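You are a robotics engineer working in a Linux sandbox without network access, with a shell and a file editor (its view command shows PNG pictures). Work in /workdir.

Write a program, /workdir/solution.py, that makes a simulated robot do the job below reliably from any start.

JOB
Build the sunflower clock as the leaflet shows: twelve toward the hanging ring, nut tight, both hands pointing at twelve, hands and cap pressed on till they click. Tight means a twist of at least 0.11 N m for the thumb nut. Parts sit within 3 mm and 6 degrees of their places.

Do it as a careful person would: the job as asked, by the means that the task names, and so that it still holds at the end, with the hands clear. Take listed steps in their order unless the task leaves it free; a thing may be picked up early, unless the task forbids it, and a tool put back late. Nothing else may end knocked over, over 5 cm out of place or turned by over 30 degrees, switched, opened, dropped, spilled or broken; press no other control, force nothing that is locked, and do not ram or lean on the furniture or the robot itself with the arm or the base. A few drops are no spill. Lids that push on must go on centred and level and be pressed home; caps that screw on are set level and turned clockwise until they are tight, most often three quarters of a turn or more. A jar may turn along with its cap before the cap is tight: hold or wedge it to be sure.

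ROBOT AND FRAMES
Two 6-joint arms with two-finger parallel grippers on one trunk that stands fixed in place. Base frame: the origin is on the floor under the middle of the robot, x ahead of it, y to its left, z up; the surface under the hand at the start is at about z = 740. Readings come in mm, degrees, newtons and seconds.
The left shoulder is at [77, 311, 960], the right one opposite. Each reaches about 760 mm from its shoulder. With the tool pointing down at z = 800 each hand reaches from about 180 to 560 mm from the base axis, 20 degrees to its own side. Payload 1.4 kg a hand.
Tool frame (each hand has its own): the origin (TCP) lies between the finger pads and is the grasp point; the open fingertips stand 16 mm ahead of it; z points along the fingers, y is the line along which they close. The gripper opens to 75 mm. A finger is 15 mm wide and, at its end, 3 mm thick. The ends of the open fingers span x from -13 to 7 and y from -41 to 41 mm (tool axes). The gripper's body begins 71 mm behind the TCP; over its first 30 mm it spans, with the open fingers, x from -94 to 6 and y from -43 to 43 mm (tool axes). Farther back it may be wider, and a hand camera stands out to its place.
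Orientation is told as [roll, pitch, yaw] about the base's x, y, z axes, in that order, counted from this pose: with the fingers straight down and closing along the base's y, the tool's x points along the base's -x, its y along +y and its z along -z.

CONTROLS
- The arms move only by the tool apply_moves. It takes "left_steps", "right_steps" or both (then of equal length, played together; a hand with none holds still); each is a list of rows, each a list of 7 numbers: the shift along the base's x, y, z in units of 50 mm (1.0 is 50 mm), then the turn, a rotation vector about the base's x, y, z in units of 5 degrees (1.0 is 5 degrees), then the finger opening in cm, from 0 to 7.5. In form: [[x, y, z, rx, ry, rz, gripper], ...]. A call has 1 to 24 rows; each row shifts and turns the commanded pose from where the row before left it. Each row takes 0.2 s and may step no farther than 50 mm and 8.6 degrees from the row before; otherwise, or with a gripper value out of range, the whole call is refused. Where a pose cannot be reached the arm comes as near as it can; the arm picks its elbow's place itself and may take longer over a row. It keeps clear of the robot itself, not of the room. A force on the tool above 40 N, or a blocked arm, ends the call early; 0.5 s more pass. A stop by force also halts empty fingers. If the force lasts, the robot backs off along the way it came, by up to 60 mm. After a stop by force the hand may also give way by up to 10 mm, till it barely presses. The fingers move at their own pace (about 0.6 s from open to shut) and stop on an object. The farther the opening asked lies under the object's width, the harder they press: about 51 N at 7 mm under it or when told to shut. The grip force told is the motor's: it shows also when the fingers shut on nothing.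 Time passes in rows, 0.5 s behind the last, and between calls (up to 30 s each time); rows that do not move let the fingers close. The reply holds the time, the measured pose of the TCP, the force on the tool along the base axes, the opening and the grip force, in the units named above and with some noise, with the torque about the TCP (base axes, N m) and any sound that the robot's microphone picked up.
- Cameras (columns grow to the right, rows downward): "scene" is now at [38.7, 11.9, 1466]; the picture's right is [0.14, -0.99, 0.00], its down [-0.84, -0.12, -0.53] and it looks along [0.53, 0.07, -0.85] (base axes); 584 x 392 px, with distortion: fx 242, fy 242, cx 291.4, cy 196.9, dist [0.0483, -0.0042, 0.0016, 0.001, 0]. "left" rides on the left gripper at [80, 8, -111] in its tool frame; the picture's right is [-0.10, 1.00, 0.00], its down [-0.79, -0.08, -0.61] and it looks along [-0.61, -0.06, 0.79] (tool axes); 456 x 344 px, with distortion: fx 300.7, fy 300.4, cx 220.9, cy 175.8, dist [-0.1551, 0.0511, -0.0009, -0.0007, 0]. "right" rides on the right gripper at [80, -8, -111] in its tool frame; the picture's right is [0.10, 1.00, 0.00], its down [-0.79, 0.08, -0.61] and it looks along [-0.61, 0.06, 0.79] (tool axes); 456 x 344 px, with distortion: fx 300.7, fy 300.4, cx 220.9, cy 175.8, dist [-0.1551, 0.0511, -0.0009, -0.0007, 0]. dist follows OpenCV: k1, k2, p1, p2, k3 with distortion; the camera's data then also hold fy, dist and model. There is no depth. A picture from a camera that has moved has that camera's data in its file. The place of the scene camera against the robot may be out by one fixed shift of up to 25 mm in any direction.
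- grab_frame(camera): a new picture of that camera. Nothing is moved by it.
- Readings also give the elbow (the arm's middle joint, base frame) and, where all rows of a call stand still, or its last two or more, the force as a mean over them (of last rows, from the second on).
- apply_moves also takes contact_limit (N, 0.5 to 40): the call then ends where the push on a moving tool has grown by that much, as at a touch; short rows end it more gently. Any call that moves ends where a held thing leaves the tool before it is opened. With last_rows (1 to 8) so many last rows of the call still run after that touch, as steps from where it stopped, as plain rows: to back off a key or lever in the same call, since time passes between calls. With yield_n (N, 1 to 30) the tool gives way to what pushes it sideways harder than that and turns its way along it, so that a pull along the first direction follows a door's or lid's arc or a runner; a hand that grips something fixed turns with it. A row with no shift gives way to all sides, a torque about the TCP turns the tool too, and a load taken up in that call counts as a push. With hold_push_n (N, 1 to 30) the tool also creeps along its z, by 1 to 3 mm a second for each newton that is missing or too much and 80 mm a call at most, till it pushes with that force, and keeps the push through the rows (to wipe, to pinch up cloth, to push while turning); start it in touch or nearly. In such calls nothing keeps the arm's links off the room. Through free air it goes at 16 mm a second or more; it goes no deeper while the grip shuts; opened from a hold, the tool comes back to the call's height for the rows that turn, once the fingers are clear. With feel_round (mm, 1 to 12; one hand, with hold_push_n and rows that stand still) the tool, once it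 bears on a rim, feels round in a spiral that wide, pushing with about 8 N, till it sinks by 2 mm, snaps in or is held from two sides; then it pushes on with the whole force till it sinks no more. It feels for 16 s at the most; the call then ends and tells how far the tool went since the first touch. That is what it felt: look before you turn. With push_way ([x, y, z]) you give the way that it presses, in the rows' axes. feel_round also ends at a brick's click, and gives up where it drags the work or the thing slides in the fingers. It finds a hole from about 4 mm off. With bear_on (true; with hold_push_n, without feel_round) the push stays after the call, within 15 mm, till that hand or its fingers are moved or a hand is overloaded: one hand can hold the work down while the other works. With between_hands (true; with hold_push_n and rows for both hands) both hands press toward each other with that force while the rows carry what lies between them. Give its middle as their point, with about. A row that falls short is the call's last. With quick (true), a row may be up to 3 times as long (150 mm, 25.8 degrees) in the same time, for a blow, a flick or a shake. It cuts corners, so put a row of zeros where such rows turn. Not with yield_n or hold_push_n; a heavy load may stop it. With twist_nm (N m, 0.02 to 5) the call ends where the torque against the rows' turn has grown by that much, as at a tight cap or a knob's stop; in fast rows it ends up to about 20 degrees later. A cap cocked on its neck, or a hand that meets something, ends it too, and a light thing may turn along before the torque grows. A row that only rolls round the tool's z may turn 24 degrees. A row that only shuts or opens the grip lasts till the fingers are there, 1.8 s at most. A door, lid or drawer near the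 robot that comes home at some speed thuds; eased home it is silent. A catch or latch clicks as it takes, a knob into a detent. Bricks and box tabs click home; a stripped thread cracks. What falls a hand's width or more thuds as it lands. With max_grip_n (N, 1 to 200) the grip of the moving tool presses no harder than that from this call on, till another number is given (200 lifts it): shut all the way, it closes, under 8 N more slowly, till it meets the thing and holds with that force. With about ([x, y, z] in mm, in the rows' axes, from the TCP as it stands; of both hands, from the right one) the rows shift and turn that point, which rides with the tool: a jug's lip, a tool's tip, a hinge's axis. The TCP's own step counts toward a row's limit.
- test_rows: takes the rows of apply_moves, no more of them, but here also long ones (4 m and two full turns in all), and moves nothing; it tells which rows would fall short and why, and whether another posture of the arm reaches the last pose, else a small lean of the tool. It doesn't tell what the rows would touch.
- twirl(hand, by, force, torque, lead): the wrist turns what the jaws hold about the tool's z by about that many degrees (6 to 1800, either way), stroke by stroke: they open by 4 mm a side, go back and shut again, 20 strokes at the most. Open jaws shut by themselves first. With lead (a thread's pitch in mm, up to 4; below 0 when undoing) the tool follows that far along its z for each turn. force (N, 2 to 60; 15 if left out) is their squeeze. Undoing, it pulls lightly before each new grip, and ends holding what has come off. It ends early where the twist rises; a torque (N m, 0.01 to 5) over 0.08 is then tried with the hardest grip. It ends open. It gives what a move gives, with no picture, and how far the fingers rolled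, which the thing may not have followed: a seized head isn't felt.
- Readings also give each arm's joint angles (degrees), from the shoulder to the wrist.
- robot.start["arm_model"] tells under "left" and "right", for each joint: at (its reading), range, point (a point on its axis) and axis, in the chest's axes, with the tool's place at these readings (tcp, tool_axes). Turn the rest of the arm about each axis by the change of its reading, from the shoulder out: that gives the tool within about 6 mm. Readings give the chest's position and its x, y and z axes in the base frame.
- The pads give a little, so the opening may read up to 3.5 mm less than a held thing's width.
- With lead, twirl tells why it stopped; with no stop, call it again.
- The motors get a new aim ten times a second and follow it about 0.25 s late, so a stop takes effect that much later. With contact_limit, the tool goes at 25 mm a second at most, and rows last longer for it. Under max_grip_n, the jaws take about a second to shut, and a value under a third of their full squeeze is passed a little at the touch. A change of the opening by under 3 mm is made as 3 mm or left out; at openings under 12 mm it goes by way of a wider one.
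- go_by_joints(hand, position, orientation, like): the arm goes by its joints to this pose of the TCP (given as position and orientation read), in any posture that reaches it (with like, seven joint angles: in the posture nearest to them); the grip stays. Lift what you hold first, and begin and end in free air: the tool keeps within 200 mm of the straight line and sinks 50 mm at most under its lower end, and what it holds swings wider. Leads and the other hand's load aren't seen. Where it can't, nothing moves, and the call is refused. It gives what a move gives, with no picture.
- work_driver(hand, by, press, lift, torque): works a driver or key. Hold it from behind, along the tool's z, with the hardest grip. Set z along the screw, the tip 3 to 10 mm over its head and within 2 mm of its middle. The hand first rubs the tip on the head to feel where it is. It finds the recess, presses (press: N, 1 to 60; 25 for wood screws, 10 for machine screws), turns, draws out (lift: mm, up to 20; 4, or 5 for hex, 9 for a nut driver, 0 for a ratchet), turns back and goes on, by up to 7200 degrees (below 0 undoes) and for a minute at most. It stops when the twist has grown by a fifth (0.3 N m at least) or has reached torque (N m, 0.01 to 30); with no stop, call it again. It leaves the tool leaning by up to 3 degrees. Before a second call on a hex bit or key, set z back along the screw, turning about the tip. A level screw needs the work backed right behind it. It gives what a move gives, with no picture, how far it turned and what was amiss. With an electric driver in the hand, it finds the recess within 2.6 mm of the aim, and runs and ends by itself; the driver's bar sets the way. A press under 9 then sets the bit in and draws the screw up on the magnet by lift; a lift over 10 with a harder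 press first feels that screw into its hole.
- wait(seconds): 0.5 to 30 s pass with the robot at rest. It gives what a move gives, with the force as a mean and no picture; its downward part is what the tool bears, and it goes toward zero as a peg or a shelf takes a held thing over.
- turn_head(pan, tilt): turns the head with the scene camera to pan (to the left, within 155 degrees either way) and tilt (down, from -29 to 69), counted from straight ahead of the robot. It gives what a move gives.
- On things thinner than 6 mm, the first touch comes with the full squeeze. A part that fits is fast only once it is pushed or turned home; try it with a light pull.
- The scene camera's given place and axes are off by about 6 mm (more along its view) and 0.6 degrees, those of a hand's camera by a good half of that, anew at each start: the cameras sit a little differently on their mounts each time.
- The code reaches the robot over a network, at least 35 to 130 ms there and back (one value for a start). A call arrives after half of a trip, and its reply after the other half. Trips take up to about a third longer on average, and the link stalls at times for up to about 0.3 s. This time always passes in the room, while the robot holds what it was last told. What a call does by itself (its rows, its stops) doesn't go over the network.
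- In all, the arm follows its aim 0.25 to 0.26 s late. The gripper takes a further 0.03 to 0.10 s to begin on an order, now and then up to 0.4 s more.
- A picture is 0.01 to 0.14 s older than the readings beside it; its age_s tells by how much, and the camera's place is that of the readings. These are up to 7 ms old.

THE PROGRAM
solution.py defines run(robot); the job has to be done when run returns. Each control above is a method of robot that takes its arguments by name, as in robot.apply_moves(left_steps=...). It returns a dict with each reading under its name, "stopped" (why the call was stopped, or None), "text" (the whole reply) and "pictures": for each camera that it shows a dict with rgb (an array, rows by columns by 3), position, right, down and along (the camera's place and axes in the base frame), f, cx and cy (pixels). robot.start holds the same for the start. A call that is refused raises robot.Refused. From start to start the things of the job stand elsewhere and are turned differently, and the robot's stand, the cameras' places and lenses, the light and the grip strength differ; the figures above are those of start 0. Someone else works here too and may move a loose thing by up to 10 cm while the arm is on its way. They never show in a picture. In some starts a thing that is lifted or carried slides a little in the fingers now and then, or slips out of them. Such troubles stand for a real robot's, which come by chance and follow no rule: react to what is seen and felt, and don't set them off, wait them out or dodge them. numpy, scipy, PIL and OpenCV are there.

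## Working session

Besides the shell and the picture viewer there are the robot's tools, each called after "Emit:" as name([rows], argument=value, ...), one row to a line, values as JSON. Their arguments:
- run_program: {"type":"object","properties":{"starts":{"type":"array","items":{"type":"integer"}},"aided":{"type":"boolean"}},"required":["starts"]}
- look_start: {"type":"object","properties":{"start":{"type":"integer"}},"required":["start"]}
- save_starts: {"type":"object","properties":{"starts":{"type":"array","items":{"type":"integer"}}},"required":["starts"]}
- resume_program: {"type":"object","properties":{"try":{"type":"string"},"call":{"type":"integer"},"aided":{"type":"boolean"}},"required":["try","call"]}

Start 0 reads:
t: 0.0
left_position: [260.3, 470.6, 1007.0]
left_orientation: [0.7, 0.5, 0.8]
left_wrist_force: [0.3, 0.3, 0.1]
left_ft_torque: [0.01, 0.01, 0.02]
left_width: 75.1
left_finger_force: 0.0
left_joint angles: [-34.4, 5.9, 0.0, 92.3, 81.8, 90.9, -33.7]
left_elbow: [98.8, 327.2, 1223.1]
right_position: [299.2, -146.6, 973.6]
right_orientation: [0.9, 0.2, 0.6]
right_wrist_force: [0.4, 0.3, 0.2]
right_ft_torque: [-0.01, 0.01, 0.05]
right_width: 75.1
right_finger_force: 0.1
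right_joint angles: [28.0, 10.7, 0.0, 94.3, 74.7, 89.1, 27.4]
right_elbow: [121.0, -266.9, 1219.1]
chest position: [-0.1, -0.1, 960.0]
chest axes: [[1.0, 0.0004, 0.0], [-0.0004, 1.0, 0.0], [0.0, 0.0, 1.0]]
head pan, tilt: [8.0, 57.8]
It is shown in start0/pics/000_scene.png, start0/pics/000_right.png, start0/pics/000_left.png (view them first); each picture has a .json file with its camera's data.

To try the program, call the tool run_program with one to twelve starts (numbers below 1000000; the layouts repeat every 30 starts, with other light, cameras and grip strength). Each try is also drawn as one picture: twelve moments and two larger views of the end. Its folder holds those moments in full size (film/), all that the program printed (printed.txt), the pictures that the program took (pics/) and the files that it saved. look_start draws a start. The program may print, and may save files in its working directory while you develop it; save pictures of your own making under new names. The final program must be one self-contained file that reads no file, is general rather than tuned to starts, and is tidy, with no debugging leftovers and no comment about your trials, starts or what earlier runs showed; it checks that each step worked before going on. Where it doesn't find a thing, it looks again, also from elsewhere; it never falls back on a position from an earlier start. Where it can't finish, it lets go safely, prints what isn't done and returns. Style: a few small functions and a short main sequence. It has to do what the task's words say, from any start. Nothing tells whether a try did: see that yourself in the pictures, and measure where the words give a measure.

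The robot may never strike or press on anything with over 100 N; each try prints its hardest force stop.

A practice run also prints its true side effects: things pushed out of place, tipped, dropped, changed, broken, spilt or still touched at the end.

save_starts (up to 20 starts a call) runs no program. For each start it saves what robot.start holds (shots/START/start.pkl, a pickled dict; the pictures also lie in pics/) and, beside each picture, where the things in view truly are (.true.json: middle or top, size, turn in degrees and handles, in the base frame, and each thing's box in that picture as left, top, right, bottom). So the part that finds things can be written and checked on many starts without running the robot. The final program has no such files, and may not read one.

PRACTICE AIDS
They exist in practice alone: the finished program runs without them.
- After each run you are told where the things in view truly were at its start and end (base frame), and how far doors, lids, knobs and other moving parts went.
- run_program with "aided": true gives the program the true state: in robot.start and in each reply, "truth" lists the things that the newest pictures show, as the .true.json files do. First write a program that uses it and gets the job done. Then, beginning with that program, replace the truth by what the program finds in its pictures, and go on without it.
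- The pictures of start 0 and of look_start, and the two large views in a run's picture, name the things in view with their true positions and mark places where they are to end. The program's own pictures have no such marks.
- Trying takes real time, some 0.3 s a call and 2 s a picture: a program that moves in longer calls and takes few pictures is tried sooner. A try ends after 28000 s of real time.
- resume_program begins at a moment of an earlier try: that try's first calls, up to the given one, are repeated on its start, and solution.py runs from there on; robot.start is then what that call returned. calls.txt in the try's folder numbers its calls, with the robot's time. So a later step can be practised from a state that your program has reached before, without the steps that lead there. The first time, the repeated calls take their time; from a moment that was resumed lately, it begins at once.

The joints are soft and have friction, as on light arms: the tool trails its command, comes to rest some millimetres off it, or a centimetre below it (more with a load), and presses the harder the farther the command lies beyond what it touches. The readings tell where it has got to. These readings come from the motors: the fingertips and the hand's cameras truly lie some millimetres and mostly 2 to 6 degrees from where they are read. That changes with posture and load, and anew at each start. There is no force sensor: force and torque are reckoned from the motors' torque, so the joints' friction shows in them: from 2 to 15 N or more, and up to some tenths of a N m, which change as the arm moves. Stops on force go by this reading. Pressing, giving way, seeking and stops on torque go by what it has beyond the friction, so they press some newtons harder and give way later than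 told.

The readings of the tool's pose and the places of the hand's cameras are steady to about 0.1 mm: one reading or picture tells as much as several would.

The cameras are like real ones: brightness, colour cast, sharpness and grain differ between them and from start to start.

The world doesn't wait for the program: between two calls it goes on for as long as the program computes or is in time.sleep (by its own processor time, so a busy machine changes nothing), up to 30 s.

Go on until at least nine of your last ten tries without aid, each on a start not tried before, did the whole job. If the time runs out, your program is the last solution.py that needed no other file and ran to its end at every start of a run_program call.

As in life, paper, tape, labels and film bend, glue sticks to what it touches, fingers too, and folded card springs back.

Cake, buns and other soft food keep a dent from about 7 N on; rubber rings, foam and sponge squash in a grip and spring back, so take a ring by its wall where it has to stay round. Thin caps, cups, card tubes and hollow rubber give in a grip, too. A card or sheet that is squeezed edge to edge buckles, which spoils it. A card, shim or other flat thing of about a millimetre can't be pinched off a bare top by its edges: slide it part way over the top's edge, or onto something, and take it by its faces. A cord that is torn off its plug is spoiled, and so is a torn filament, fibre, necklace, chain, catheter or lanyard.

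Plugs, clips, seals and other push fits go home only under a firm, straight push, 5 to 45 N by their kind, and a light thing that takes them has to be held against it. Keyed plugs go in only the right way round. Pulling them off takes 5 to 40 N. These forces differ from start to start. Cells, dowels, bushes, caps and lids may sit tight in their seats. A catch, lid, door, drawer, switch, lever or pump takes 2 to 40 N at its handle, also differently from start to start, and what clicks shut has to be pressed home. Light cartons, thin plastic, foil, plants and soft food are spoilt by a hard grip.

```bash
cd /workdir; ls -laR . | head -50; cat start0/pics/*.json; nproc; free -g; python3 -c "import cv2, scipy, numpy; print(cv2.__version__, scipy.__version__, numpy.__version__)"; pip list 2>/dev/null
```

```text
.:
total 16
drwxr-xr-x  4 agent agent 4096 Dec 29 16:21 .
drwxr-xr-x 22 root  root  4096 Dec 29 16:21 ..
drwxr-xr-x  2 agent agent 4096 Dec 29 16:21 pics
drwxr-xr-x  3 agent agent 4096 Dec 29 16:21 start0

./pics:
total 8
drwxr-xr-x 2 agent agent 4096 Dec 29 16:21 .
drwxr-xr-x 4 agent agent 4096 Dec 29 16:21 ..

./start0:
total 12
drwxr-xr-x 3 agent agent 4096 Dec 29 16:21 .
drwxr-xr-x 4 agent agent 4096 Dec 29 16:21 ..
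drwxr-xr-x 2 agent agent 4096 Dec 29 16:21 pics

./start0/pics:
total 784
drwxr-xr-x 2 agent agent   4096 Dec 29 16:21 .
drwxr-xr-x 3 agent agent   4096 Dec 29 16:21 ..
-rw-r--r-- 1 agent agent    274 Jan  1  1970 000_left.json
-rw-r--r-- 1 agent agent 236533 Jan  1  1970 000_left.png
-rw-r--r-- 1 agent agent    275 Jan  1  1970 000_right.json
-rw-r--r-- 1 agent agent 189809 Jan  1  1970 000_right.png
-rw-r--r-- 1 agent agent    268 Jan  1  1970 000_scene.json
-rw-r--r-- 1 agent agent 350026 Jan  1  1970 000_scene.png
{"position": [180.5, 476.1, 1118.8], "right": [0.0853, 0.9963, 0.013], "down": [0.7936, -0.0758, 0.6037], "along": [0.6024, -0.0413, -0.7971], "f": 300.7, "cx": 220.9, "cy": 175.8, "fy": 300.4, "dist": [-0.1551, 0.0511, -0.0009, -0.0007, 0], "model": "radial", "age_s": 0.1}{"position": [220.0, -157.6, 1083.7], "right": [-0.1073, 0.9941, 0.0158], "down": [0.7888, 0.0754, 0.6099], "along": [0.6052, 0.078, -0.7923], "f": 300.7, "cx": 220.9, "cy": 175.8, "fy": 300.4, "dist": [-0.1551, 0.0511, -0.0009, -0.0007, 0], "model": "radial", "age_s": 0.08}{"position": [38.7, 11.9, 1466.0], "right": [0.1388, -0.9903, 0.0], "down": [-0.8378, -0.1174, -0.5331], "along": [0.528, 0.074, -0.846], "f": 242.0, "cx": 291.4, "cy": 196.9, "fy": 242.0, "dist": [0.0483, -0.0042, 0.0016, 0.001, 0], "model": "radial", "age_s": 0.077}2
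               total        used        free      shared  buff/cache   available
Mem:               3           0           3           0           0           3
Swap:              0           0           0
4.12.0 1.16.1 2.3.5
```

View /workdir/start0/pics/000_scene.png

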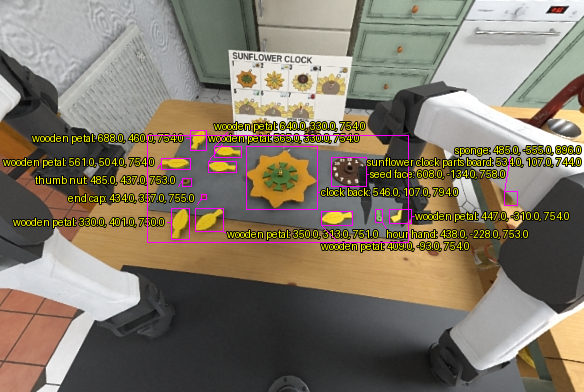

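View /workdir/start0/pics/000_right.png

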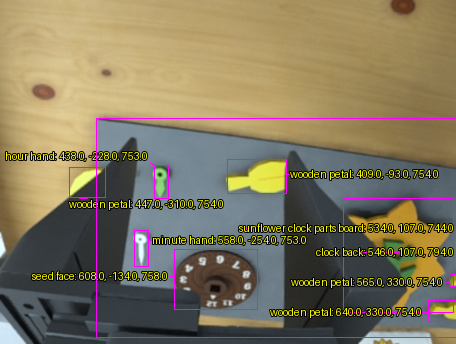

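View /workdir/start0/pics/000_left.png

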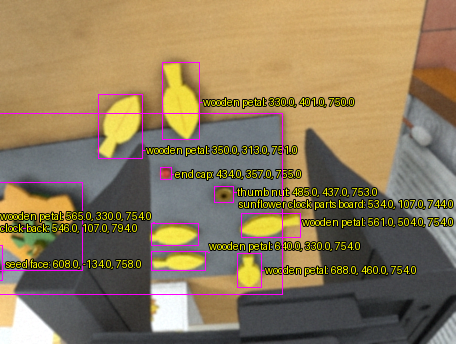

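Emit:
save_starts(starts=[0,1,2,3,4,5,6,7,8,9,10,11,12,13,14,15,16,17,18,19])

```text
shots/0: start.pkl, pics/000_scene.true.json, pics/000_right.true.json, pics/000_left.true.json
shots/1: start.pkl, pics/000_scene.true.json, pics/000_right.true.json, pics/000_left.true.json
shots/2: start.pkl, pics/000_scene.true.json, pics/000_right.true.json, pics/000_left.true.json
shots/3: start.pkl, pics/000_scene.true.json, pics/000_right.true.json, pics/000_left.true.json
shots/4: start.pkl, pics/000_scene.true.json, pics/000_right.true.json, pics/000_left.true.json
shots/5: start.pkl, pics/000_scene.true.json, pics/000_right.true.json, pics/000_left.true.json
shots/6: start.pkl, pics/000_scene.true.json, pics/000_right.true.json, pics/000_left.true.json
shots/7: start.pkl, pics/000_scene.true.json, pics/000_right.true.json, pics/000_left.true.json
shots/8: start.pkl, pics/000_scene.true.json, pics/000_right.true.json, pics/000_left.true.json
shots/9: start.pkl, pics/000_scene.true.json, pics/000_right.true.json, pics/000_left.true.json
shots/10: start.pkl, pics/000_scene.true.json, pics/000_right.true.json, pics/000_left.true.json
shots/11: start.pkl, pics/000_scene.true.json, pics/000_right.true.json, pics/000_left.true.json
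shots/12: start.pkl, pics/000_scene.true.json, pics/000_right.true.json, pics/000_left.true.json
shots/13: start.pkl, pics/000_scene.true.json, pics/000_right.true.json, pics/000_left.true.json
shots/14: start.pkl, pics/000_scene.true.json, pics/000_right.true.json, pics/000_left.true.json
shots/15: start.pkl, pics/000_scene.true.json, pics/000_right.true.json, pics/000_left.true.json
shots/16: start.pkl, pics/000_scene.true.json, pics/000_right.true.json, pics/000_left.true.json
shots/17: start.pkl, pics/000_scene.true.json, pics/000_right.true.json, pics/000_left.true.json
shots/18: start.pkl, pics/000_scene.true.json, pics/000_right.true.json, pics/000_left.true.json
shots/19: start.pkl, pics/000_scene.true.json, pics/000_right.true.json, pics/000_left.true.json
```

Emit:
look_start(start=1)

```text
t: 0.0
left_position: [261.3, 466.5, 999.0]
left_orientation: [0.4, 0.8, 0.8]
left_wrist_force: [0.2, 0.6, -0.9]
left_ft_torque: [0.03, -0.01, 0.01]
left_width: 74.9
left_finger_force: 0.0
left_joint angles: [-33.8, 5.9, 0.0, 94.2, 80.4, 90.8, -33.0]
left_elbow: [98.9, 326.0, 1222.9]
right_position: [265.9, -460.1, 1019.4]
right_orientation: [-0.3, -0.1, -0.8]
right_wrist_force: [-0.1, -0.1, 0.0]
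right_ft_torque: [0.01, -0.03, -0.01]
right_width: 74.9
right_finger_force: 0.0
right_joint angles: [-32.7, 5.7, 0.0, 89.6, 84.4, 90.2, -31.9]
right_elbow: [99.1, -325.0, 1223.1]
chest position: [-0.1, 0.0, 960.0]
chest axes: [[1.0, 0.0004, 0.0], [-0.0004, 1.0, 0.0], [0.0, 0.0, 1.0]]
head pan, tilt: [7.1, 59.4]
pictures: runs/002_start1/pics/000_scene.png, runs/002_start1/pics/000_right.png, runs/002_start1/pics/000_left.png
```

Emit:
save_starts(starts=[20,21,22,23,24,25,26,27,28,29])

```text
shots/20: start.pkl, pics/000_scene.true.json, pics/000_right.true.json, pics/000_left.true.json
shots/21: start.pkl, pics/000_scene.true.json, pics/000_right.true.json, pics/000_left.true.json
shots/22: start.pkl, pics/000_scene.true.json, pics/000_right.true.json, pics/000_left.true.json
shots/23: start.pkl, pics/000_scene.true.json, pics/000_right.true.json, pics/000_left.true.json
shots/24: start.pkl, pics/000_scene.true.json, pics/000_right.true.json, pics/000_left.true.json
shots/25: start.pkl, pics/000_scene.true.json, pics/000_right.true.json, pics/000_left.true.json
shots/26: start.pkl, pics/000_scene.true.json, pics/000_right.true.json, pics/000_left.true.json
shots/27: start.pkl, pics/000_scene.true.json, pics/000_right.true.json, pics/000_left.true.json
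shots/28: start.pkl, pics/000_scene.true.json, pics/000_right.true.json, pics/000_left.true.json
shots/29: start.pkl, pics/000_scene.true.json, pics/000_right.true.json, pics/000_left.true.json
```

```bash
cd /workdir; ls shots/0 shots/0/pics; cat shots/0/pics/000_scene.true.json; echo; python3 -c "
import pickle
d=pickle.load(open('shots/0/start.pkl','rb'))
for k,v in d.items():
    if k!='pictures': print(k,v)
for k,v in d['pictures'].items(): print(k,{a:(b if a!='rgb' else b.shape) for a,b in v.items()})
"
python3 -c "
import cv2
im=cv2.imread('shots/0/pics/000_scene.png')
cv2.imwrite('/tmp/a.png',cv2.resize(im[40:250,140:430],None,fx=5,fy=5,interpolation=cv2.INTER_CUBIC))
"
```

```text
shots/0:
pics
start.pkl

shots/0/pics:
000_left.json
000_left.png
000_left.true.json
000_right.json
000_right.png
000_right.true.json
000_scene.json
000_scene.png
000_scene.true.json
{"time_s": 0.0, "things": [{"name": "clock back", "centre": [546.0, 107.0, 794.0], "size": [250.0, 274.0, 90.0], "yaw": -90.0, "tilt": 0, "foot_top_z": [749.0, 839.0], "box": [246, 146, 317, 209]}, {"name": "wooden petal", "centre": [350.0, 313.0, 751.0], "size": [100.0, 45.0, 10.0], "yaw": 137.0, "tilt": 10, "foot_top_z": [737.0, 765.0], "box": [195, 208, 223, 231]}, {"name": "wooden petal", "centre": [330.0, 401.0, 750.0], "size": [100.0, 45.0, 10.0], "yaw": 1.0, "tilt": 6, "foot_top_z": [740.0, 761.0], "box": [171, 208, 189, 239]}, {"name": "wooden petal", "centre": [565.0, 330.0, 754.0], "size": [100.0, 45.0, 10.0], "yaw": 90.0, "tilt": 0, "foot_top_z": [749.0, 759.0], "box": [208, 161, 236, 172]}, {"name": "wooden petal", "centre": [640.0, 330.0, 754.0], "size": [100.0, 45.0, 10.0], "yaw": 90.0, "tilt": 0, "foot_top_z": [749.0, 759.0], "box": [214, 146, 241, 157]}, {"name": "wooden petal", "centre":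 [447.0, -310.0, 754.0], "size": [100.0, 45.0, 10.0], "yaw": -60.0, "tilt": 0, "foot_top_z": [749.0, 759.0], "box": [389, 209, 411, 223]}, {"name": "wooden petal", "centre": [409.0, -93.0, 754.0], "size": [100.0, 45.0, 10.0], "yaw": 107.0, "tilt": 0, "foot_top_z": [749.0, 759.0], "box": [321, 211, 352, 225]}, {"name": "wooden petal", "centre": [561.0, 504.0, 754.0], "size": [100.0, 45.0, 10.0], "yaw": -82.0, "tilt": 0, "foot_top_z": [749.0, 759.0], "box": [161, 158, 190, 169]}, {"name": "wooden petal", "centre": [688.0, 460.0, 754.0], "size": [100.0, 45.0, 10.0], "yaw": -3.0, "tilt": 0, "foot_top_z": [749.0, 759.0], "box": [190, 130, 206, 150]}, {"name": "seed face", "centre": [608.0, -134.0, 758.0], "size": [132.0, 132.0, 18.0], "yaw": -90.0, "tilt": 0, "foot_top_z": [749.0, 767.0], "box": [331, 157, 366, 186]}, {"name": "thumb nut", "centre": [485.0, 437.0, 753.0], "size": [28.0, 28.0, 9.0], "yaw": -90.0, "tilt": 0, "foot_top_z": [749.0, 758.0], "box": [182, 178, 191, 186]}, {"name": "hour hand", "centre": [438.0, -228.0, 753.0], "size": [18.0, 49.0, 9.0], "yaw": -90.0, "tilt": 0, "foot_top_z": [749.0, 758.0], "box": [375, 209, 382, 222]}, {"name": "minute hand", "centre": [558.0, -254.0, 753.0], "size": [18.0, 69.0, 9.0], "yaw": -90.0, "tilt": 0, "foot_top_z": [749.0, 758.0]}, {"name": "end cap", "centre": [434.0, 357.0, 755.0], "size": [15.0, 15.0, 12.0], "yaw": 126.0, "tilt": 0, "foot_top_z": [749.0, 761.0], "box": [201, 194, 206, 199]}, {"name": "sunflower clock parts board", "centre": [534.0, 107.0, 744.0], "size": [840.0, 340.0, 9.0], "yaw": -90.0, "tilt": 0, "foot_top_z": [740.0, 749.0], "box": [147, 135, 408, 242]}, {"name": "sponge", "centre": [485.0, -555.0, 896.0], "corners": [[439.0, -583.0, 883.0], [529.0, -586.0, 883.0], [531.0, -526.0, 883.0], [442.0, -523.0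, 897.0]], "top_z": 912.0, "box": [504, 191, 517, 205]}]}
stopped None
text t: 0.0
left_position: [260.3, 470.6, 1007.0]
left_orientation: [0.7, 0.5, 0.8]
left_wrist_force: [0.3, 0.3, 0.1]
left_ft_torque: [0.01, 0.01, 0.02]
left_width: 75.1
left_finger_force: 0.0
left_joint angles: [-34.4, 5.9, 0.0, 92.3, 81.8, 90.9, -33.7]
left_elbow: [98.8, 327.2, 1223.1]
right_position: [299.2, -146.6, 973.6]
right_orientation: [0.9, 0.2, 0.6]
right_wrist_force: [0.4, 0.3, 0.2]
right_ft_torque: [-0.01, 0.01, 0.05]
right_width: 75.1
right_finger_force: 0.1
right_joint angles: [28.0, 10.7, 0.0, 94.3, 74.7, 89.1, 27.4]
right_elbow: [121.0, -266.9, 1219.1]
chest position: [-0.1, -0.1, 960.0]
chest axes: [[1.0, 0.0004, 0.0], [-0.0004, 1.0, 0.0], [0.0, 0.0, 1.0]]
head pan, tilt: [8.0, 57.8]
t 0.0
left_position [260.3, 470.6, 1007.0]
left_orientation [0.7, 0.5, 0.8]
left_wrist_force [0.3, 0.3, 0.1]
left_ft_torque [0.01, 0.01, 0.02]
left_width 75.1
left_finger_force 0.0
left_joint angles [-34.4, 5.9, 0.0, 92.3, 81.8, 90.9, -33.7]
left_elbow [98.8, 327.2, 1223.1]
right_position [299.2, -146.6, 973.6]
right_orientation [0.9, 0.2, 0.6]
right_wrist_force [0.4, 0.3, 0.2]
right_ft_torque [-0.01, 0.01, 0.05]
right_width 75.1
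right_finger_force 0.1
right_joint angles [28.0, 10.7, 0.0, 94.3, 74.7, 89.1, 27.4]
right_elbow [121.0, -266.9, 1219.1]
chest position [-0.1, -0.1, 960.0]
chest axes [[1.0, 0.0004, 0.0], [-0.0004, 1.0, 0.0], [0.0, 0.0, 1.0]]
head pan, tilt [8.0, 57.8]
arm_model {'left': {'at': [-34.43, 5.95, 0.0, 92.28, 81.79, 90.9, -33.68], 'range': [[-148.0, 173.0], [-88.0, 118.0], [0.0, 0.0], [2.0, 175.0], [-88.0, 88.0], [2.0, 178.0], [-118.0, 118.0]], 'point': [[60.0, 300.0, -40.9], [76.5, 311.3, 0.0], [76.5, 311.3, 0.0], [99.1, 326.8, 262.6], [306.2, 468.7, 286.9], [338.7, 491.0, 212.9], [305.8, 469.2, 177.6]], 'axis': [[0.0, 0.0, -1.0], [-0.5654, 0.8248, 0.0], [0.0, 0.0, 0.0], [-0.5654, 0.8248, 0.0], [-0.5654, 0.8248, 0.0], [0.8248, 0.5654, -0.0002], [0.0091, -0.0129, 0.9999]], 'slides': [False, False, False, False, False, False, False], 'tcp': [260.6, 470.3, 47.0], 'tool_axes': [[-0.9999, -0.013, 0.0089], [-0.0129, 0.9998, 0.013], [-0.0091, 0.0129, -0.9999]]}, 'right': {'at': [28.04, 10.73, 0.0, 94.35, 74.72, 89.13, 27.44], 'range': [[-148.0, 173.0], [-88.0, 118.0], [0.0, 0.0], [2.0, 175.0], [-88.0, 88.0], [2.0, 178.0], [-118.0, 118.0]], 'point': [[60.0, -300.0, -40.9], [77.6, -290.6, 0.0], [77.6, -290.6, 0.0], [121.0, -267.5, 259.4], [343.6, -148.9, 253.6], [378.7, -130.2, 179.7], [343.7, -148.3, 144.3]], 'axis': [[0.0, 0.0, 1.0], [-0.4701, 0.8826, 0.0], [0.0, 0.0, 0.0], [-0.4701, 0.8826, 0.0], [-0.4701, 0.8826, 0.0], [-0.8826, -0.4701, -0.0036], [-0.0039, 0.015, -0.9999]], 'slides': [False, False, False, False, False, False, False], 'tcp': [299.2, -146.8, 13.5], 'tool_axes': [[-0.9999, -0.0106, 0.0038], [-0.0106, 0.9998, 0.0151], [-0.0039, 0.015, -0.9999]]}}
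scene {'position': array([  38.7,   11.9, 1466. ]), 'right': array([ 0.1388, -0.9903,  0.    ]), 'down': array([-0.8378, -0.1174, -0.5331]), 'along': array([ 0.528,  0.074, -0.846]), 'f': 242.0, 'cx': 291.4, 'cy': 196.9, 'fy': 242.0, 'dist': array([ 0.0483, -0.0042,  0.0016,  0.001 ,  0.    ]), 'model': 'radial', 'age_s': 0.077, 'rgb': (392, 584, 3)}
right {'position': array([ 220. , -157.6, 1083.7]), 'right': array([-0.1073,  0.9941,  0.0158]), 'down': array([0.7888, 0.0754, 0.6099]), 'along': array([ 0.6052,  0.078 , -0.7923]), 'f': 300.7, 'cx': 220.9, 'cy': 175.8, 'fy': 300.4, 'dist': array([-0.1551,  0.0511, -0.0009, -0.0007,  0.    ]), 'model': 'radial', 'age_s': 0.08, 'rgb': (344, 456, 3)}
left {'position': array([ 180.5,  476.1, 1118.8]), 'right': array([0.0853, 0.9963, 0.013 ]), 'down': array([ 0.7936, -0.0758,  0.6037]), 'along': array([ 0.6024, -0.0413, -0.7971]), 'f': 300.7, 'cx': 220.9, 'cy': 175.8, 'fy': 300.4, 'dist': array([-0.1551,  0.0511, -0.0009, -0.0007,  0.    ]), 'model': 'radial', 'age_s': 0.1, 'rgb': (344, 456, 3)}
```

View /tmp/a.png

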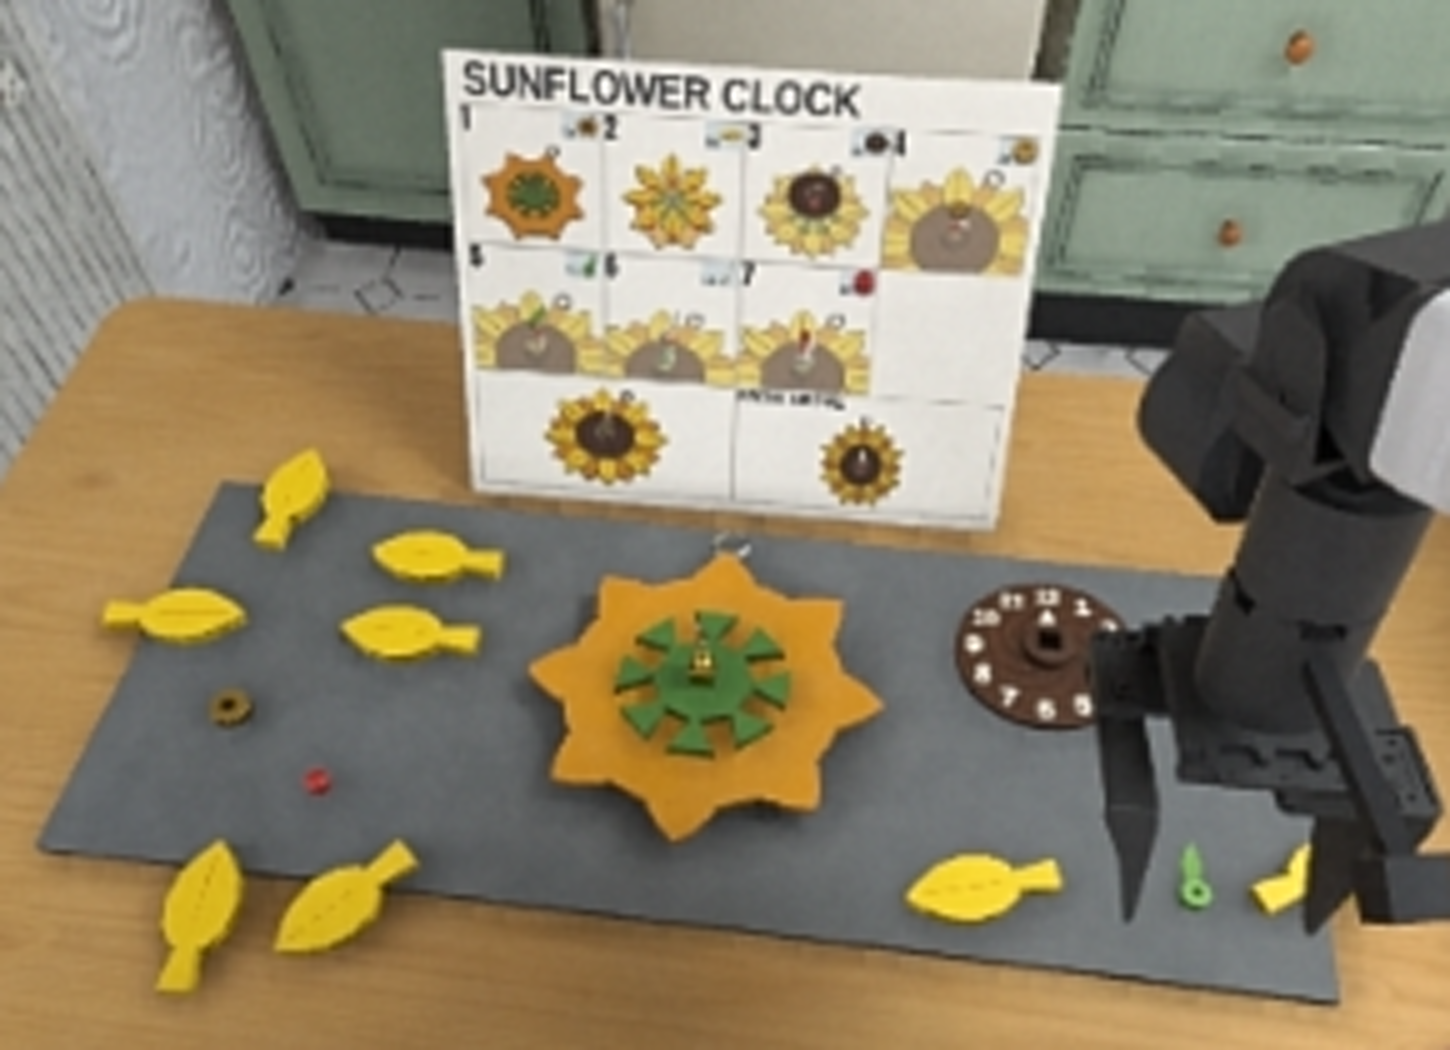

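```bash
cd /workdir; cat > /tmp/l.py <<'E'
import json,pickle,numpy as np,cv2
for s in range(30):
    th={}
    L=[]
    for c in ['scene','left','right']:
        for t in json.load(open(f'shots/{s}/pics/000_{c}.true.json'))['things']:
            k=(t['name'],tuple(t['centre']))
            th[k]=t
    d=pickle.load(open(f'shots/{s}/start.pkl','rb'))
    print('---',s,d['left_position'],d['right_position'])
    print('  ','; '.join(f"{t['name'].replace('wooden ','').replace('sunflower clock parts ','')} {[int(v) for v in t['centre']]} y{t.get('yaw')}"+(f" t{t['tilt']}" if t.get('tilt') else '') for t in th.values()))
ims=[cv2.imread(f'shots/{s}/pics/000_scene.png') for s in range(30)]
for k in range(3):
    cv2.imwrite(f'/tmp/m{k}.png',np.vstack([np.hstack([ims[k*12+i*3+j] if k*12+i*3+j<30 else ims[0]*0 for j in range(3)]) for i in range(4)]))
E
python3 /tmp/l.py
```

```text
--- 0 [260.3, 470.6, 1007.0] [299.2, -146.6, 973.6]
   clock back [546, 107, 794] y-90.0; petal [350, 313, 751] y137.0 t10; petal [330, 401, 750] y1.0 t6; petal [565, 330, 754] y90.0; petal [640, 330, 754] y90.0; petal [447, -310, 754] y-60.0; petal [409, -93, 754] y107.0; petal [561, 504, 754] y-82.0; petal [688, 460, 754] y-3.0; seed face [608, -134, 758] y-90.0; thumb nut [485, 437, 753] y-90.0; hour hand [438, -228, 753] y-90.0; minute hand [558, -254, 753] y-90.0; end cap [434, 357, 755] y126.0; board [534, 107, 744] y-90.0; sponge [485, -555, 896] yNone
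--- 1 [261.3, 466.5, 999.0] [265.9, -460.1, 1019.4]
   clock back [567, 105, 794] y-90.0; petal [346, 299, 750] y-13.0 t6; petal [477, 394, 754] y88.0; petal [585, 329, 754] y90.0; petal [660, 329, 754] y90.0; petal [285, 14, 745] y73.0; petal [510, -119, 754] y-90.0; petal [585, 454, 754] y90.0; petal [679, 492, 754] y7.0; seed face [630, -135, 758] y-90.0; thumb nut [512, 515, 753] y32.0; hour hand [461, -230, 753] y-90.0; minute hand [581, -255, 753] y-90.0; end cap [370, 435, 747] y-92.0 t90; coffee bean beaker [340, -650, 920] y90.0; sponge [485, -555, 896] yNone
--- 2 [270.8, 445.8, 971.6] [281.7, -178.4, 1017.9]
   clock back [559, 107, 794] y-91.0; petal [367, 426, 752] y-50.0 t9; petal [506, 332, 754] y89.0; petal [597, 335, 754] y-72.0; petal [733, 397, 751] y-93.0 t16; petal [334, -52, 745] y99.0; petal [460, -321, 751] y4.0 t17; petal [588, 501, 754] y-88.0; petal [658, 455, 754] y89.0; seed face [689, -211, 758] y-176.0; thumb nut [492, 444, 753] y19.0; hour hand [447, -226, 753] y-91.0; minute hand [567, -253, 753] y-91.0; end cap [419, 316, 755] y58.0; sponge [485, -555, 896] yNone
--- 3 [260.8, 464.6, 970.2] [300.0, -143.8, 1023.5]
   clock back [567, 105, 794] y-90.0; petal [293, 266, 745] y-101.0; petal [446, 322, 754] y146.0; petal [585, 329, 754] y90.0; petal [687, 330, 754] y99.0; petal [232, -40, 745] y49.0; petal [510, -119, 754] y-90.0; petal [531, 465, 754] y91.0; petal [678, 507, 754] y39.0; seed face [627, -144, 758] y-2.0; thumb nut [477, 511, 753] y90.0; hour hand [461, -230, 753] y-90.0; minute hand [581, -255, 753] y-90.0; end cap [349, 417, 746] y106.0
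--- 4 [262.2, 464.8, 971.4] [312.3, -111.8, 973.6]
   clock back [567, 105, 794] y-90.0; petal [453, 361, 754] y-146.0; petal [239, 183, 745] y-136.0; petal [585, 329, 754] y90.0; petal [660, 329, 754] y90.0; petal [360, -45, 751] y-160.0 t7; petal [442, -127, 754] y174.0; petal [728, 454, 753] y95.0 t23; petal [601, 463, 754] y56.0; seed face [615, -130, 758] y42.0; thumb nut [494, 469, 753] y114.0; hour hand [461, -230, 753] y-90.0; end cap [441, 559, 747] y167.0 t90; board [555, 105, 744] y-90.0
--- 5 [255.4, 471.3, 970.3] [307.4, -129.2, 1002.6]
   clock back [567, 105, 794] y-90.0; petal [404, 299, 754] y37.0; petal [505, 343, 754] y-103.0; petal [585, 329, 754] y90.0; petal [660, 329, 754] y90.0; petal [475, -129, 754] y163.0; petal [320, -16, 745] y49.0; petal [551, 536, 752] y-152.0 t12; petal [668, 482, 754] y-120.0; seed face [630, -135, 758] y-90.0; thumb nut [505, 435, 753] y-90.0; hour hand [461, -230, 753] y-90.0; end cap [403, 475, 755] y-106.0; board [555, 105, 744] y-90.0
--- 6 [283.8, 426.2, 970.9] [234.8, -494.5, 971.8]
   clock back [567, 5, 794] y-90.0; petal [365, 227, 750] y-102.0 t12; petal [429, 394, 754] y-179.0; petal [585, 229, 754] y90.0; petal [712, 305, 754] y-162.0; petal [354, -154, 750] y-34.0 t7; petal [510, -219, 754] y-90.0; petal [589, 330, 754] y-171.0; petal [674, 436, 752] y-61.0 t9; seed face [630, -235, 758] y-90.0; thumb nut [505, 335, 753] y-90.0; hour hand [461, -330, 753] y-90.0; minute hand [581, -355, 753] y-90.0; end cap [269, 184, 746] y35.0; coffee bean beaker [340, -750, 920] y90.0; sponge [485, -655, 896] yNone
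--- 7 [262.7, 466.8, 969.4] [293.8, -155.5, 973.8]
   clock back [567, 105, 794] y-90.0; petal [368, 286, 750] y102.0 t13; petal [372, 478, 752] y-173.0 t8; petal [585, 329, 754] y90.0; petal [667, 342, 754] y64.0; petal [356, 1, 751] y-167.0 t7; petal [510, -119, 754] y-90.0; petal [538, 486, 754] y179.0; petal [705, 488, 754] y-114.0; seed face [630, -135, 758] y-90.0; thumb nut [505, 435, 753] y-90.0; hour hand [461, -230, 753] y-90.0; minute hand [581, -255, 753] y-90.0; end cap [297, 337, 746] y97.0; board [555, 105, 744] y-90.0; sponge [485, -555, 896] yNone
--- 8 [256.9, 470.4, 973.0] [309.5, -126.4, 973.2]
   clock back [567, 105, 794] y-90.0; petal [432, 384, 754] y-85.0; petal [311, 333, 745] y-123.0; petal [585, 329, 754] y90.0; petal [713, 365, 754] y-13.0; petal [487, -131, 754] y-163.0; petal [319, -30, 745] y37.0; petal [574, 449, 754] y-102.0; petal [691, 475, 754] y-9.0; seed face [630, -135, 758] y-90.0; thumb nut [487, 482, 753] y-118.0; hour hand [461, -230, 753] y-90.0; end cap [302, 417, 746] y165.0; board [555, 105, 744] y-90.0
--- 9 [260.6, 463.0, 999.9] [263.6, -458.5, 1011.5]
   clock back [567, 105, 794] y-90.0; petal [420, 345, 754] y95.0; petal [510, 329, 754] y90.0; petal [585, 329, 754] y90.0; petal [660, 329, 754] y90.0; petal [353, 23, 750] y132.0 t8; petal [449, -129, 754] y-130.0; petal [578, 533, 753] y-61.0 t9; petal [694, 476, 754] y153.0; seed face [630, -135, 758] y-90.0; thumb nut [495, 459, 753] y72.0; hour hand [461, -230, 753] y-90.0; minute hand [581, -255, 753] y-90.0; end cap [318, 311, 746] y141.0; coffee bean beaker [340, -650, 920] y90.0; sponge [485, -555, 896] yNone
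--- 10 [268.9, 449.4, 971.0] [292.1, -161.5, 973.0]
   clock back [567, 105, 794] y-90.0; petal [360, 270, 750] y139.0 t8; petal [359, 469, 750] y-131.0 t9; petal [585, 329, 754] y90.0; petal [660, 329, 754] y90.0; petal [358, -126, 751] y22.0 t7; petal [425, -323, 753] y93.0 t9; petal [571, 484, 754] y92.0; petal [671, 465, 754] y152.0; seed face [605, -144, 758] y-25.0; thumb nut [503, 517, 753] y-36.0; hour hand [461, -230, 753] y-90.0; minute hand [581, -255, 753] y-90.0; end cap [457, 356, 755] y133.0; sponge [485, -555, 896] yNone; board [555, 105, 744] y-90.0
--- 11 [277.9, 444.9, 995.0] [247.3, -480.4, 1009.5]
   clock back [561, 50, 794] y-90.0; petal [339, 215, 750] y-2.0 t6; petal [314, 312, 745] y54.0; petal [577, 275, 754] y90.0; petal [652, 275, 754] y90.0; petal [308, -56, 745] y-42.0; petal [505, -174, 754] y-90.0; petal [583, 432, 754] y96.0; petal [689, 400, 754] y81.0; seed face [625, -189, 758] y-90.0; thumb nut [473, 364, 753] y-140.0; hour hand [457, -285, 753] y-90.0; minute hand [577, -309, 753] y-90.0; end cap [409, 356, 755] y112.0; coffee bean beaker [340, -700, 920] y90.0; sponge [485, -605, 896] yNone
--- 12 [261.9, 462.4, 971.5] [315.1, -109.6, 973.9]
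   clock back [567, 105, 794] y-90.0; petal [471, 313, 754] y15.0; petal [448, 514, 754] y127.0; petal [585, 329, 754] y90.0; petal [680, 368, 754] y-3.0; petal [287, -9, 745] y-6.0; petal [347, -145, 745] y111.0; petal [622, 514, 754] y-26.0; petal [728, 507, 753] y103.0 t23; seed face [630, -135, 758] y-90.0; thumb nut [505, 435, 753] y-90.0; hour hand [461, -230, 753] y-90.0; end cap [322, 356, 746] y71.0; board [555, 105, 744] y-90.0
--- 13 [260.7, 464.6, 970.0] [262.2, -460.9, 972.2]
   clock back [567, 105, 794] y-90.0; petal [367, 317, 752] y-31.0 t8; petal [499, 306, 754] y63.0; petal [585, 329, 754] y90.0; petal [699, 391, 754] y8.0; petal [361, -141, 751] y151.0 t8; petal [510, -119, 754] y-90.0; petal [564, 483, 754] y-92.0; petal [657, 528, 754] y-43.0 t12; seed face [627, -149, 758] y10.0; thumb nut [506, 507, 753] y-92.0; hour hand [461, -230, 753] y-90.0; minute hand [581, -255, 753] y-90.0; end cap [266, 456, 746] y61.0; coffee bean beaker [340, -650, 920] y90.0; sponge [485, -555, 896] yNone
--- 14 [237.4, 481.4, 1020.6] [281.1, -437.5, 1007.6]
   clock back [558, 167, 794] y-90.0; petal [482, 413, 754] y80.0; petal [304, 455, 745] y-73.0; petal [575, 391, 754] y90.0; petal [711, 429, 754] y0.0; petal [350, 30, 751] y144.0 t8; petal [501, -57, 754] y-90.0; petal [624, 568, 754] y87.0; petal [715, 545, 754] y141.0; seed face [621, -73, 758] y-90.0; thumb nut [488, 581, 753] y149.0; hour hand [451, -168, 753] y-90.0; minute hand [571, -193, 753] y-90.0; end cap [416, 547, 755] y160.0; coffee bean beaker [340, -600, 920] y90.0; sponge [485, -505, 896] yNone
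--- 15 [270.6, 453.6, 999.5] [291.9, -161.0, 973.0]
   clock back [567, 105, 794] y-90.0; petal [436, 302, 754] y110.0; petal [510, 329, 754] y90.0; petal [585, 329, 754] y90.0; petal [660, 329, 754] y90.0; petal [340, -38, 750] y-7.0 t5; petal [474, -316, 754] y109.0; petal [525, 526, 754] y-140.0; petal [684, 473, 754] y75.0; seed face [598, -136, 758] y39.0; thumb nut [505, 435, 753] y-90.0; hour hand [461, -230, 753] y-90.0; minute hand [581, -255, 753] y-90.0; end cap [343, 379, 746] y-142.0; board [555, 105, 744] y-90.0; sponge [485, -555, 896] yNone
--- 16 [291.9, 412.5, 971.4] [327.5, -218.8, 973.4]
   clock back [567, 5, 794] y-90.0; petal [236, 131, 745] y-46.0; petal [483, 257, 754] y73.0; petal [585, 229, 754] y90.0; petal [660, 229, 754] y90.0; petal [361, -192, 750] y-57.0 t9; petal [517, -423, 752] y-160.0 t16; petal [580, 414, 754] y176.0; petal [731, 286, 752] y94.0 t20; seed face [567, -235, 758] y5.0; thumb nut [487, 417, 753] y44.0; hour hand [461, -330, 753] y-90.0; end cap [331, 241, 746] y-20.0; board [555, 5, 744] y-90.0
--- 17 [264.6, 463.0, 969.9] [303.1, -136.5, 973.5]
   clock back [567, 105, 794] y-90.0; petal [405, 499, 754] y-148.0; petal [311, 318, 745] y33.0; petal [585, 329, 754] y90.0; petal [660, 329, 754] y90.0; petal [418, -144, 754] y83.0; petal [510, -119, 754] y-90.0; petal [558, 524, 754] y11.0; petal [707, 488, 754] y-57.0; seed face [625, -166, 758] y91.0; thumb nut [482, 370, 753] y143.0; hour hand [461, -230, 753] y-90.0; end cap [223, 348, 746] y-71.0; board [555, 105, 744] y-90.0
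--- 18 [260.1, 464.7, 970.9] [296.2, -146.8, 1010.2]
   clock back [563, 109, 794] y-90.0; petal [379, 368, 754] y151.0 t12; petal [504, 333, 754] y90.0; petal [579, 333, 754] y90.0; petal [654, 333, 754] y90.0; petal [355, -36, 751] y152.0 t7; petal [506, -115, 754] y-90.0; petal [579, 458, 754] y90.0; petal [675, 510, 754] y163.0; seed face [626, -131, 758] y-90.0; thumb nut [500, 421, 753] y-162.0; hour hand [457, -226, 753] y-90.0; end cap [404, 480, 755] y142.0; board [550, 109, 744] y-90.0
--- 19 [274.1, 446.4, 970.5] [294.9, -155.4, 973.2]
   clock back [555, 57, 794] y-91.0; petal [467, 292, 754] y142.0; petal [336, 262, 750] y-154.0 t6; petal [577, 280, 754] y89.0; petal [727, 468, 752] y-75.0 t17; petal [348, -171, 750] y74.0 t13; petal [493, -166, 754] y-91.0; petal [639, 475, 754] y-93.0; petal [669, 331, 754] y133.0; seed face [613, -184, 758] y-91.0; thumb nut [505, 445, 753] y-16.0; hour hand [441, -276, 753] y-91.0; end cap [399, 428, 755] y-29.0; board [542, 57, 744] y-91.0
--- 20 [258.2, 463.8, 1000.5] [300.2, -141.9, 994.7]
   clock back [567, 105, 794] y-90.0; petal [258, 327, 745] y115.0; petal [510, 329, 754] y90.0; petal [585, 329, 754] y90.0; petal [735, 467, 751] y97.0 t18; petal [277, -75, 745] y80.0; petal [494, -98, 754] y29.0; petal [576, 526, 754] y119.0 t12; petal [660, 454, 754] y90.0; seed face [630, -135, 758] y-90.0; thumb nut [480, 468, 753] y68.0; hour hand [461, -230, 753] y-90.0; minute hand [581, -255, 753] y-90.0; end cap [439, 344, 755] y119.0; board [555, 105, 744] y-90.0
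--- 21 [267.8, 453.9, 1012.9] [340.5, -201.1, 973.0]
   clock back [567, 105, 794] y-90.0; petal [290, 309, 745] y-19.0; petal [495, 304, 754] y-147.0; petal [585, 329, 754] y90.0; petal [660, 329, 754] y90.0; petal [360, -86, 751] y-142.0 t8; petal [474, -310, 754] y1.0; petal [560, 501, 754] y1.0; petal [674, 521, 754] y114.0; seed face [630, -116, 758] y0.0; thumb nut [517, 435, 753] y106.0; hour hand [461, -230, 753] y-90.0; minute hand [581, -255, 753] y-90.0; end cap [444, 550, 746] y-27.0 t180; sponge [485, -555, 896] yNone; board [555, 105, 744] y-90.0
--- 22 [257.3, 472.0, 1022.0] [298.7, -145.0, 973.4]
   clock back [546, 107, 794] y-92.0; petal [357, 313, 752] y35.0 t9; petal [252, 367, 745] y107.0; petal [571, 330, 754] y88.0; petal [669, 382, 754] y152.0; petal [439, -315, 753] y34.0 t13; petal [341, -19, 751] y174.0 t7; petal [550, 429, 754] y-177.0; petal [683, 494, 754] y-26.0; seed face [602, -135, 758] y-92.0; thumb nut [495, 519, 753] y-124.0; hour hand [430, -225, 753] y-92.0; end cap [447, 484, 755] y46.0; board [534, 107, 744] y-92.0
--- 23 [260.1, 465.5, 972.3] [293.8, -156.1, 974.1]
   clock back [533, 101, 794] y-179.0; petal [418, 407, 754] y22.0; petal [299, 296, 745] y-63.0; petal [585, 329, 754] y90.0; petal [698, 374, 754] y-10.0; petal [423, -85, 754] y-1.0; petal [510, -119, 754] y-90.0; petal [585, 454, 754] y90.0; petal [710, 516, 754] y89.0; seed face [630, -135, 758] y-90.0; thumb nut [487, 520, 753] y148.0; hour hand [461, -230, 753] y-90.0; minute hand [581, -255, 753] y-90.0; end cap [446, 467, 755] y-78.0; board [555, 105, 744] y-90.0; sponge [485, -555, 896] yNone
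--- 24 [268.9, 449.6, 1000.5] [310.3, -118.0, 974.0]
   clock back [567, 105, 794] y-90.0; petal [392, 480, 754] y40.0; petal [427, 307, 754] y146.0; petal [585, 329, 754] y90.0; petal [710, 360, 754] y179.0; petal [374, -93, 752] y-13.0 t8; petal [402, -314, 754] y99.0; petal [585, 454, 754] y90.0; petal [678, 436, 754] y-15.0; seed face [630, -135, 758] y-90.0; thumb nut [518, 512, 753] y-177.0; hour hand [461, -230, 753] y-90.0; end cap [476, 489, 755] y123.0; board [555, 105, 744] y-90.0
--- 25 [271.8, 451.3, 1004.7] [298.4, -146.4, 973.0]
   clock back [567, 105, 794] y-90.0; petal [230, 171, 745] y102.0; petal [458, 364, 754] y6.0; petal [585, 329, 754] y90.0; petal [711, 393, 754] y-98.0; petal [370, -136, 752] y-147.0 t9; petal [432, -315, 754] y107.0; petal [552, 511, 754] y-161.0; petal [671, 517, 754] y-78.0; seed face [630, -135, 758] y-90.0; thumb nut [505, 435, 753] y-90.0; hour hand [461, -230, 753] y-90.0; end cap [461, 313, 755] y-147.0; board [555, 105, 744] y-90.0
--- 26 [259.4, 465.9, 970.3] [313.8, -105.7, 974.0]
   clock back [547, 111, 794] y-91.0; petal [304, 291, 745] y68.0; petal [422, 531, 754] y-73.0; petal [567, 335, 754] y89.0; petal [642, 334, 754] y89.0; petal [328, -122, 750] y-144.0 t7; petal [457, -120, 754] y142.0; petal [537, 514, 754] y12.0; petal [701, 481, 754] y-51.0; seed face [608, -129, 758] y-91.0; thumb nut [483, 426, 753] y60.0; hour hand [437, -223, 753] y-91.0; end cap [440, 410, 755] y-28.0; board [535, 111, 744] y-91.0
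--- 27 [268.4, 451.0, 969.0] [297.2, -148.9, 972.8]
   clock back [567, 105, 794] y-90.0; petal [435, 329, 754] y90.0; petal [303, 272, 745] y51.0; petal [585, 329, 754] y90.0; petal [660, 329, 754] y90.0; petal [392, -131, 754] y0.0; petal [421, -311, 754] y-176.0; petal [585, 454, 754] y90.0; petal [680, 491, 754] y139.0; seed face [630, -135, 758] y-90.0; thumb nut [492, 491, 753] y2.0; hour hand [461, -230, 753] y-90.0; end cap [428, 466, 755] y-93.0; board [555, 105, 744] y-90.0
--- 28 [262.3, 467.7, 969.9] [264.7, -458.4, 1000.3]
   clock back [541, 108, 794] y-91.0; petal [324, 349, 745] y-59.0; petal [473, 326, 754] y109.0; petal [562, 332, 754] y89.0; petal [637, 331, 754] y89.0; petal [333, -23, 745] y-98.0; petal [480, -115, 754] y-91.0; petal [564, 457, 754] y89.0; petal [659, 499, 754] y-57.0; seed face [599, -133, 758] y-91.0; thumb nut [470, 493, 753] y-123.0; hour hand [428, -225, 753] y-91.0; minute hand [548, -252, 753] y-91.0; end cap [384, 492, 755] y157.0; coffee bean beaker [340, -650, 920] y90.0; sponge [485, -555, 896] yNone
--- 29 [265.4, 461.8, 992.9] [292.9, -159.9, 974.7]
   clock back [538, 82, 794] y1.0; petal [236, 319, 745] y27.0; petal [457, 519, 754] y-47.0; petal [560, 333, 754] y-26.0; petal [660, 329, 754] y90.0; petal [278, -7, 745] y-67.0; petal [451, -118, 754] y164.0; petal [616, 487, 754] y-78.0; petal [728, 498, 754] y158.0 t10; seed face [603, -140, 758] y89.0; thumb nut [477, 410, 753] y-11.0; hour hand [461, -230, 753] y-90.0; minute hand [581, -255, 753] y-90.0; end cap [420, 419, 755] y-15.0; board [555, 105, 744] y-90.0; sponge [485, -555, 896] yNone
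```

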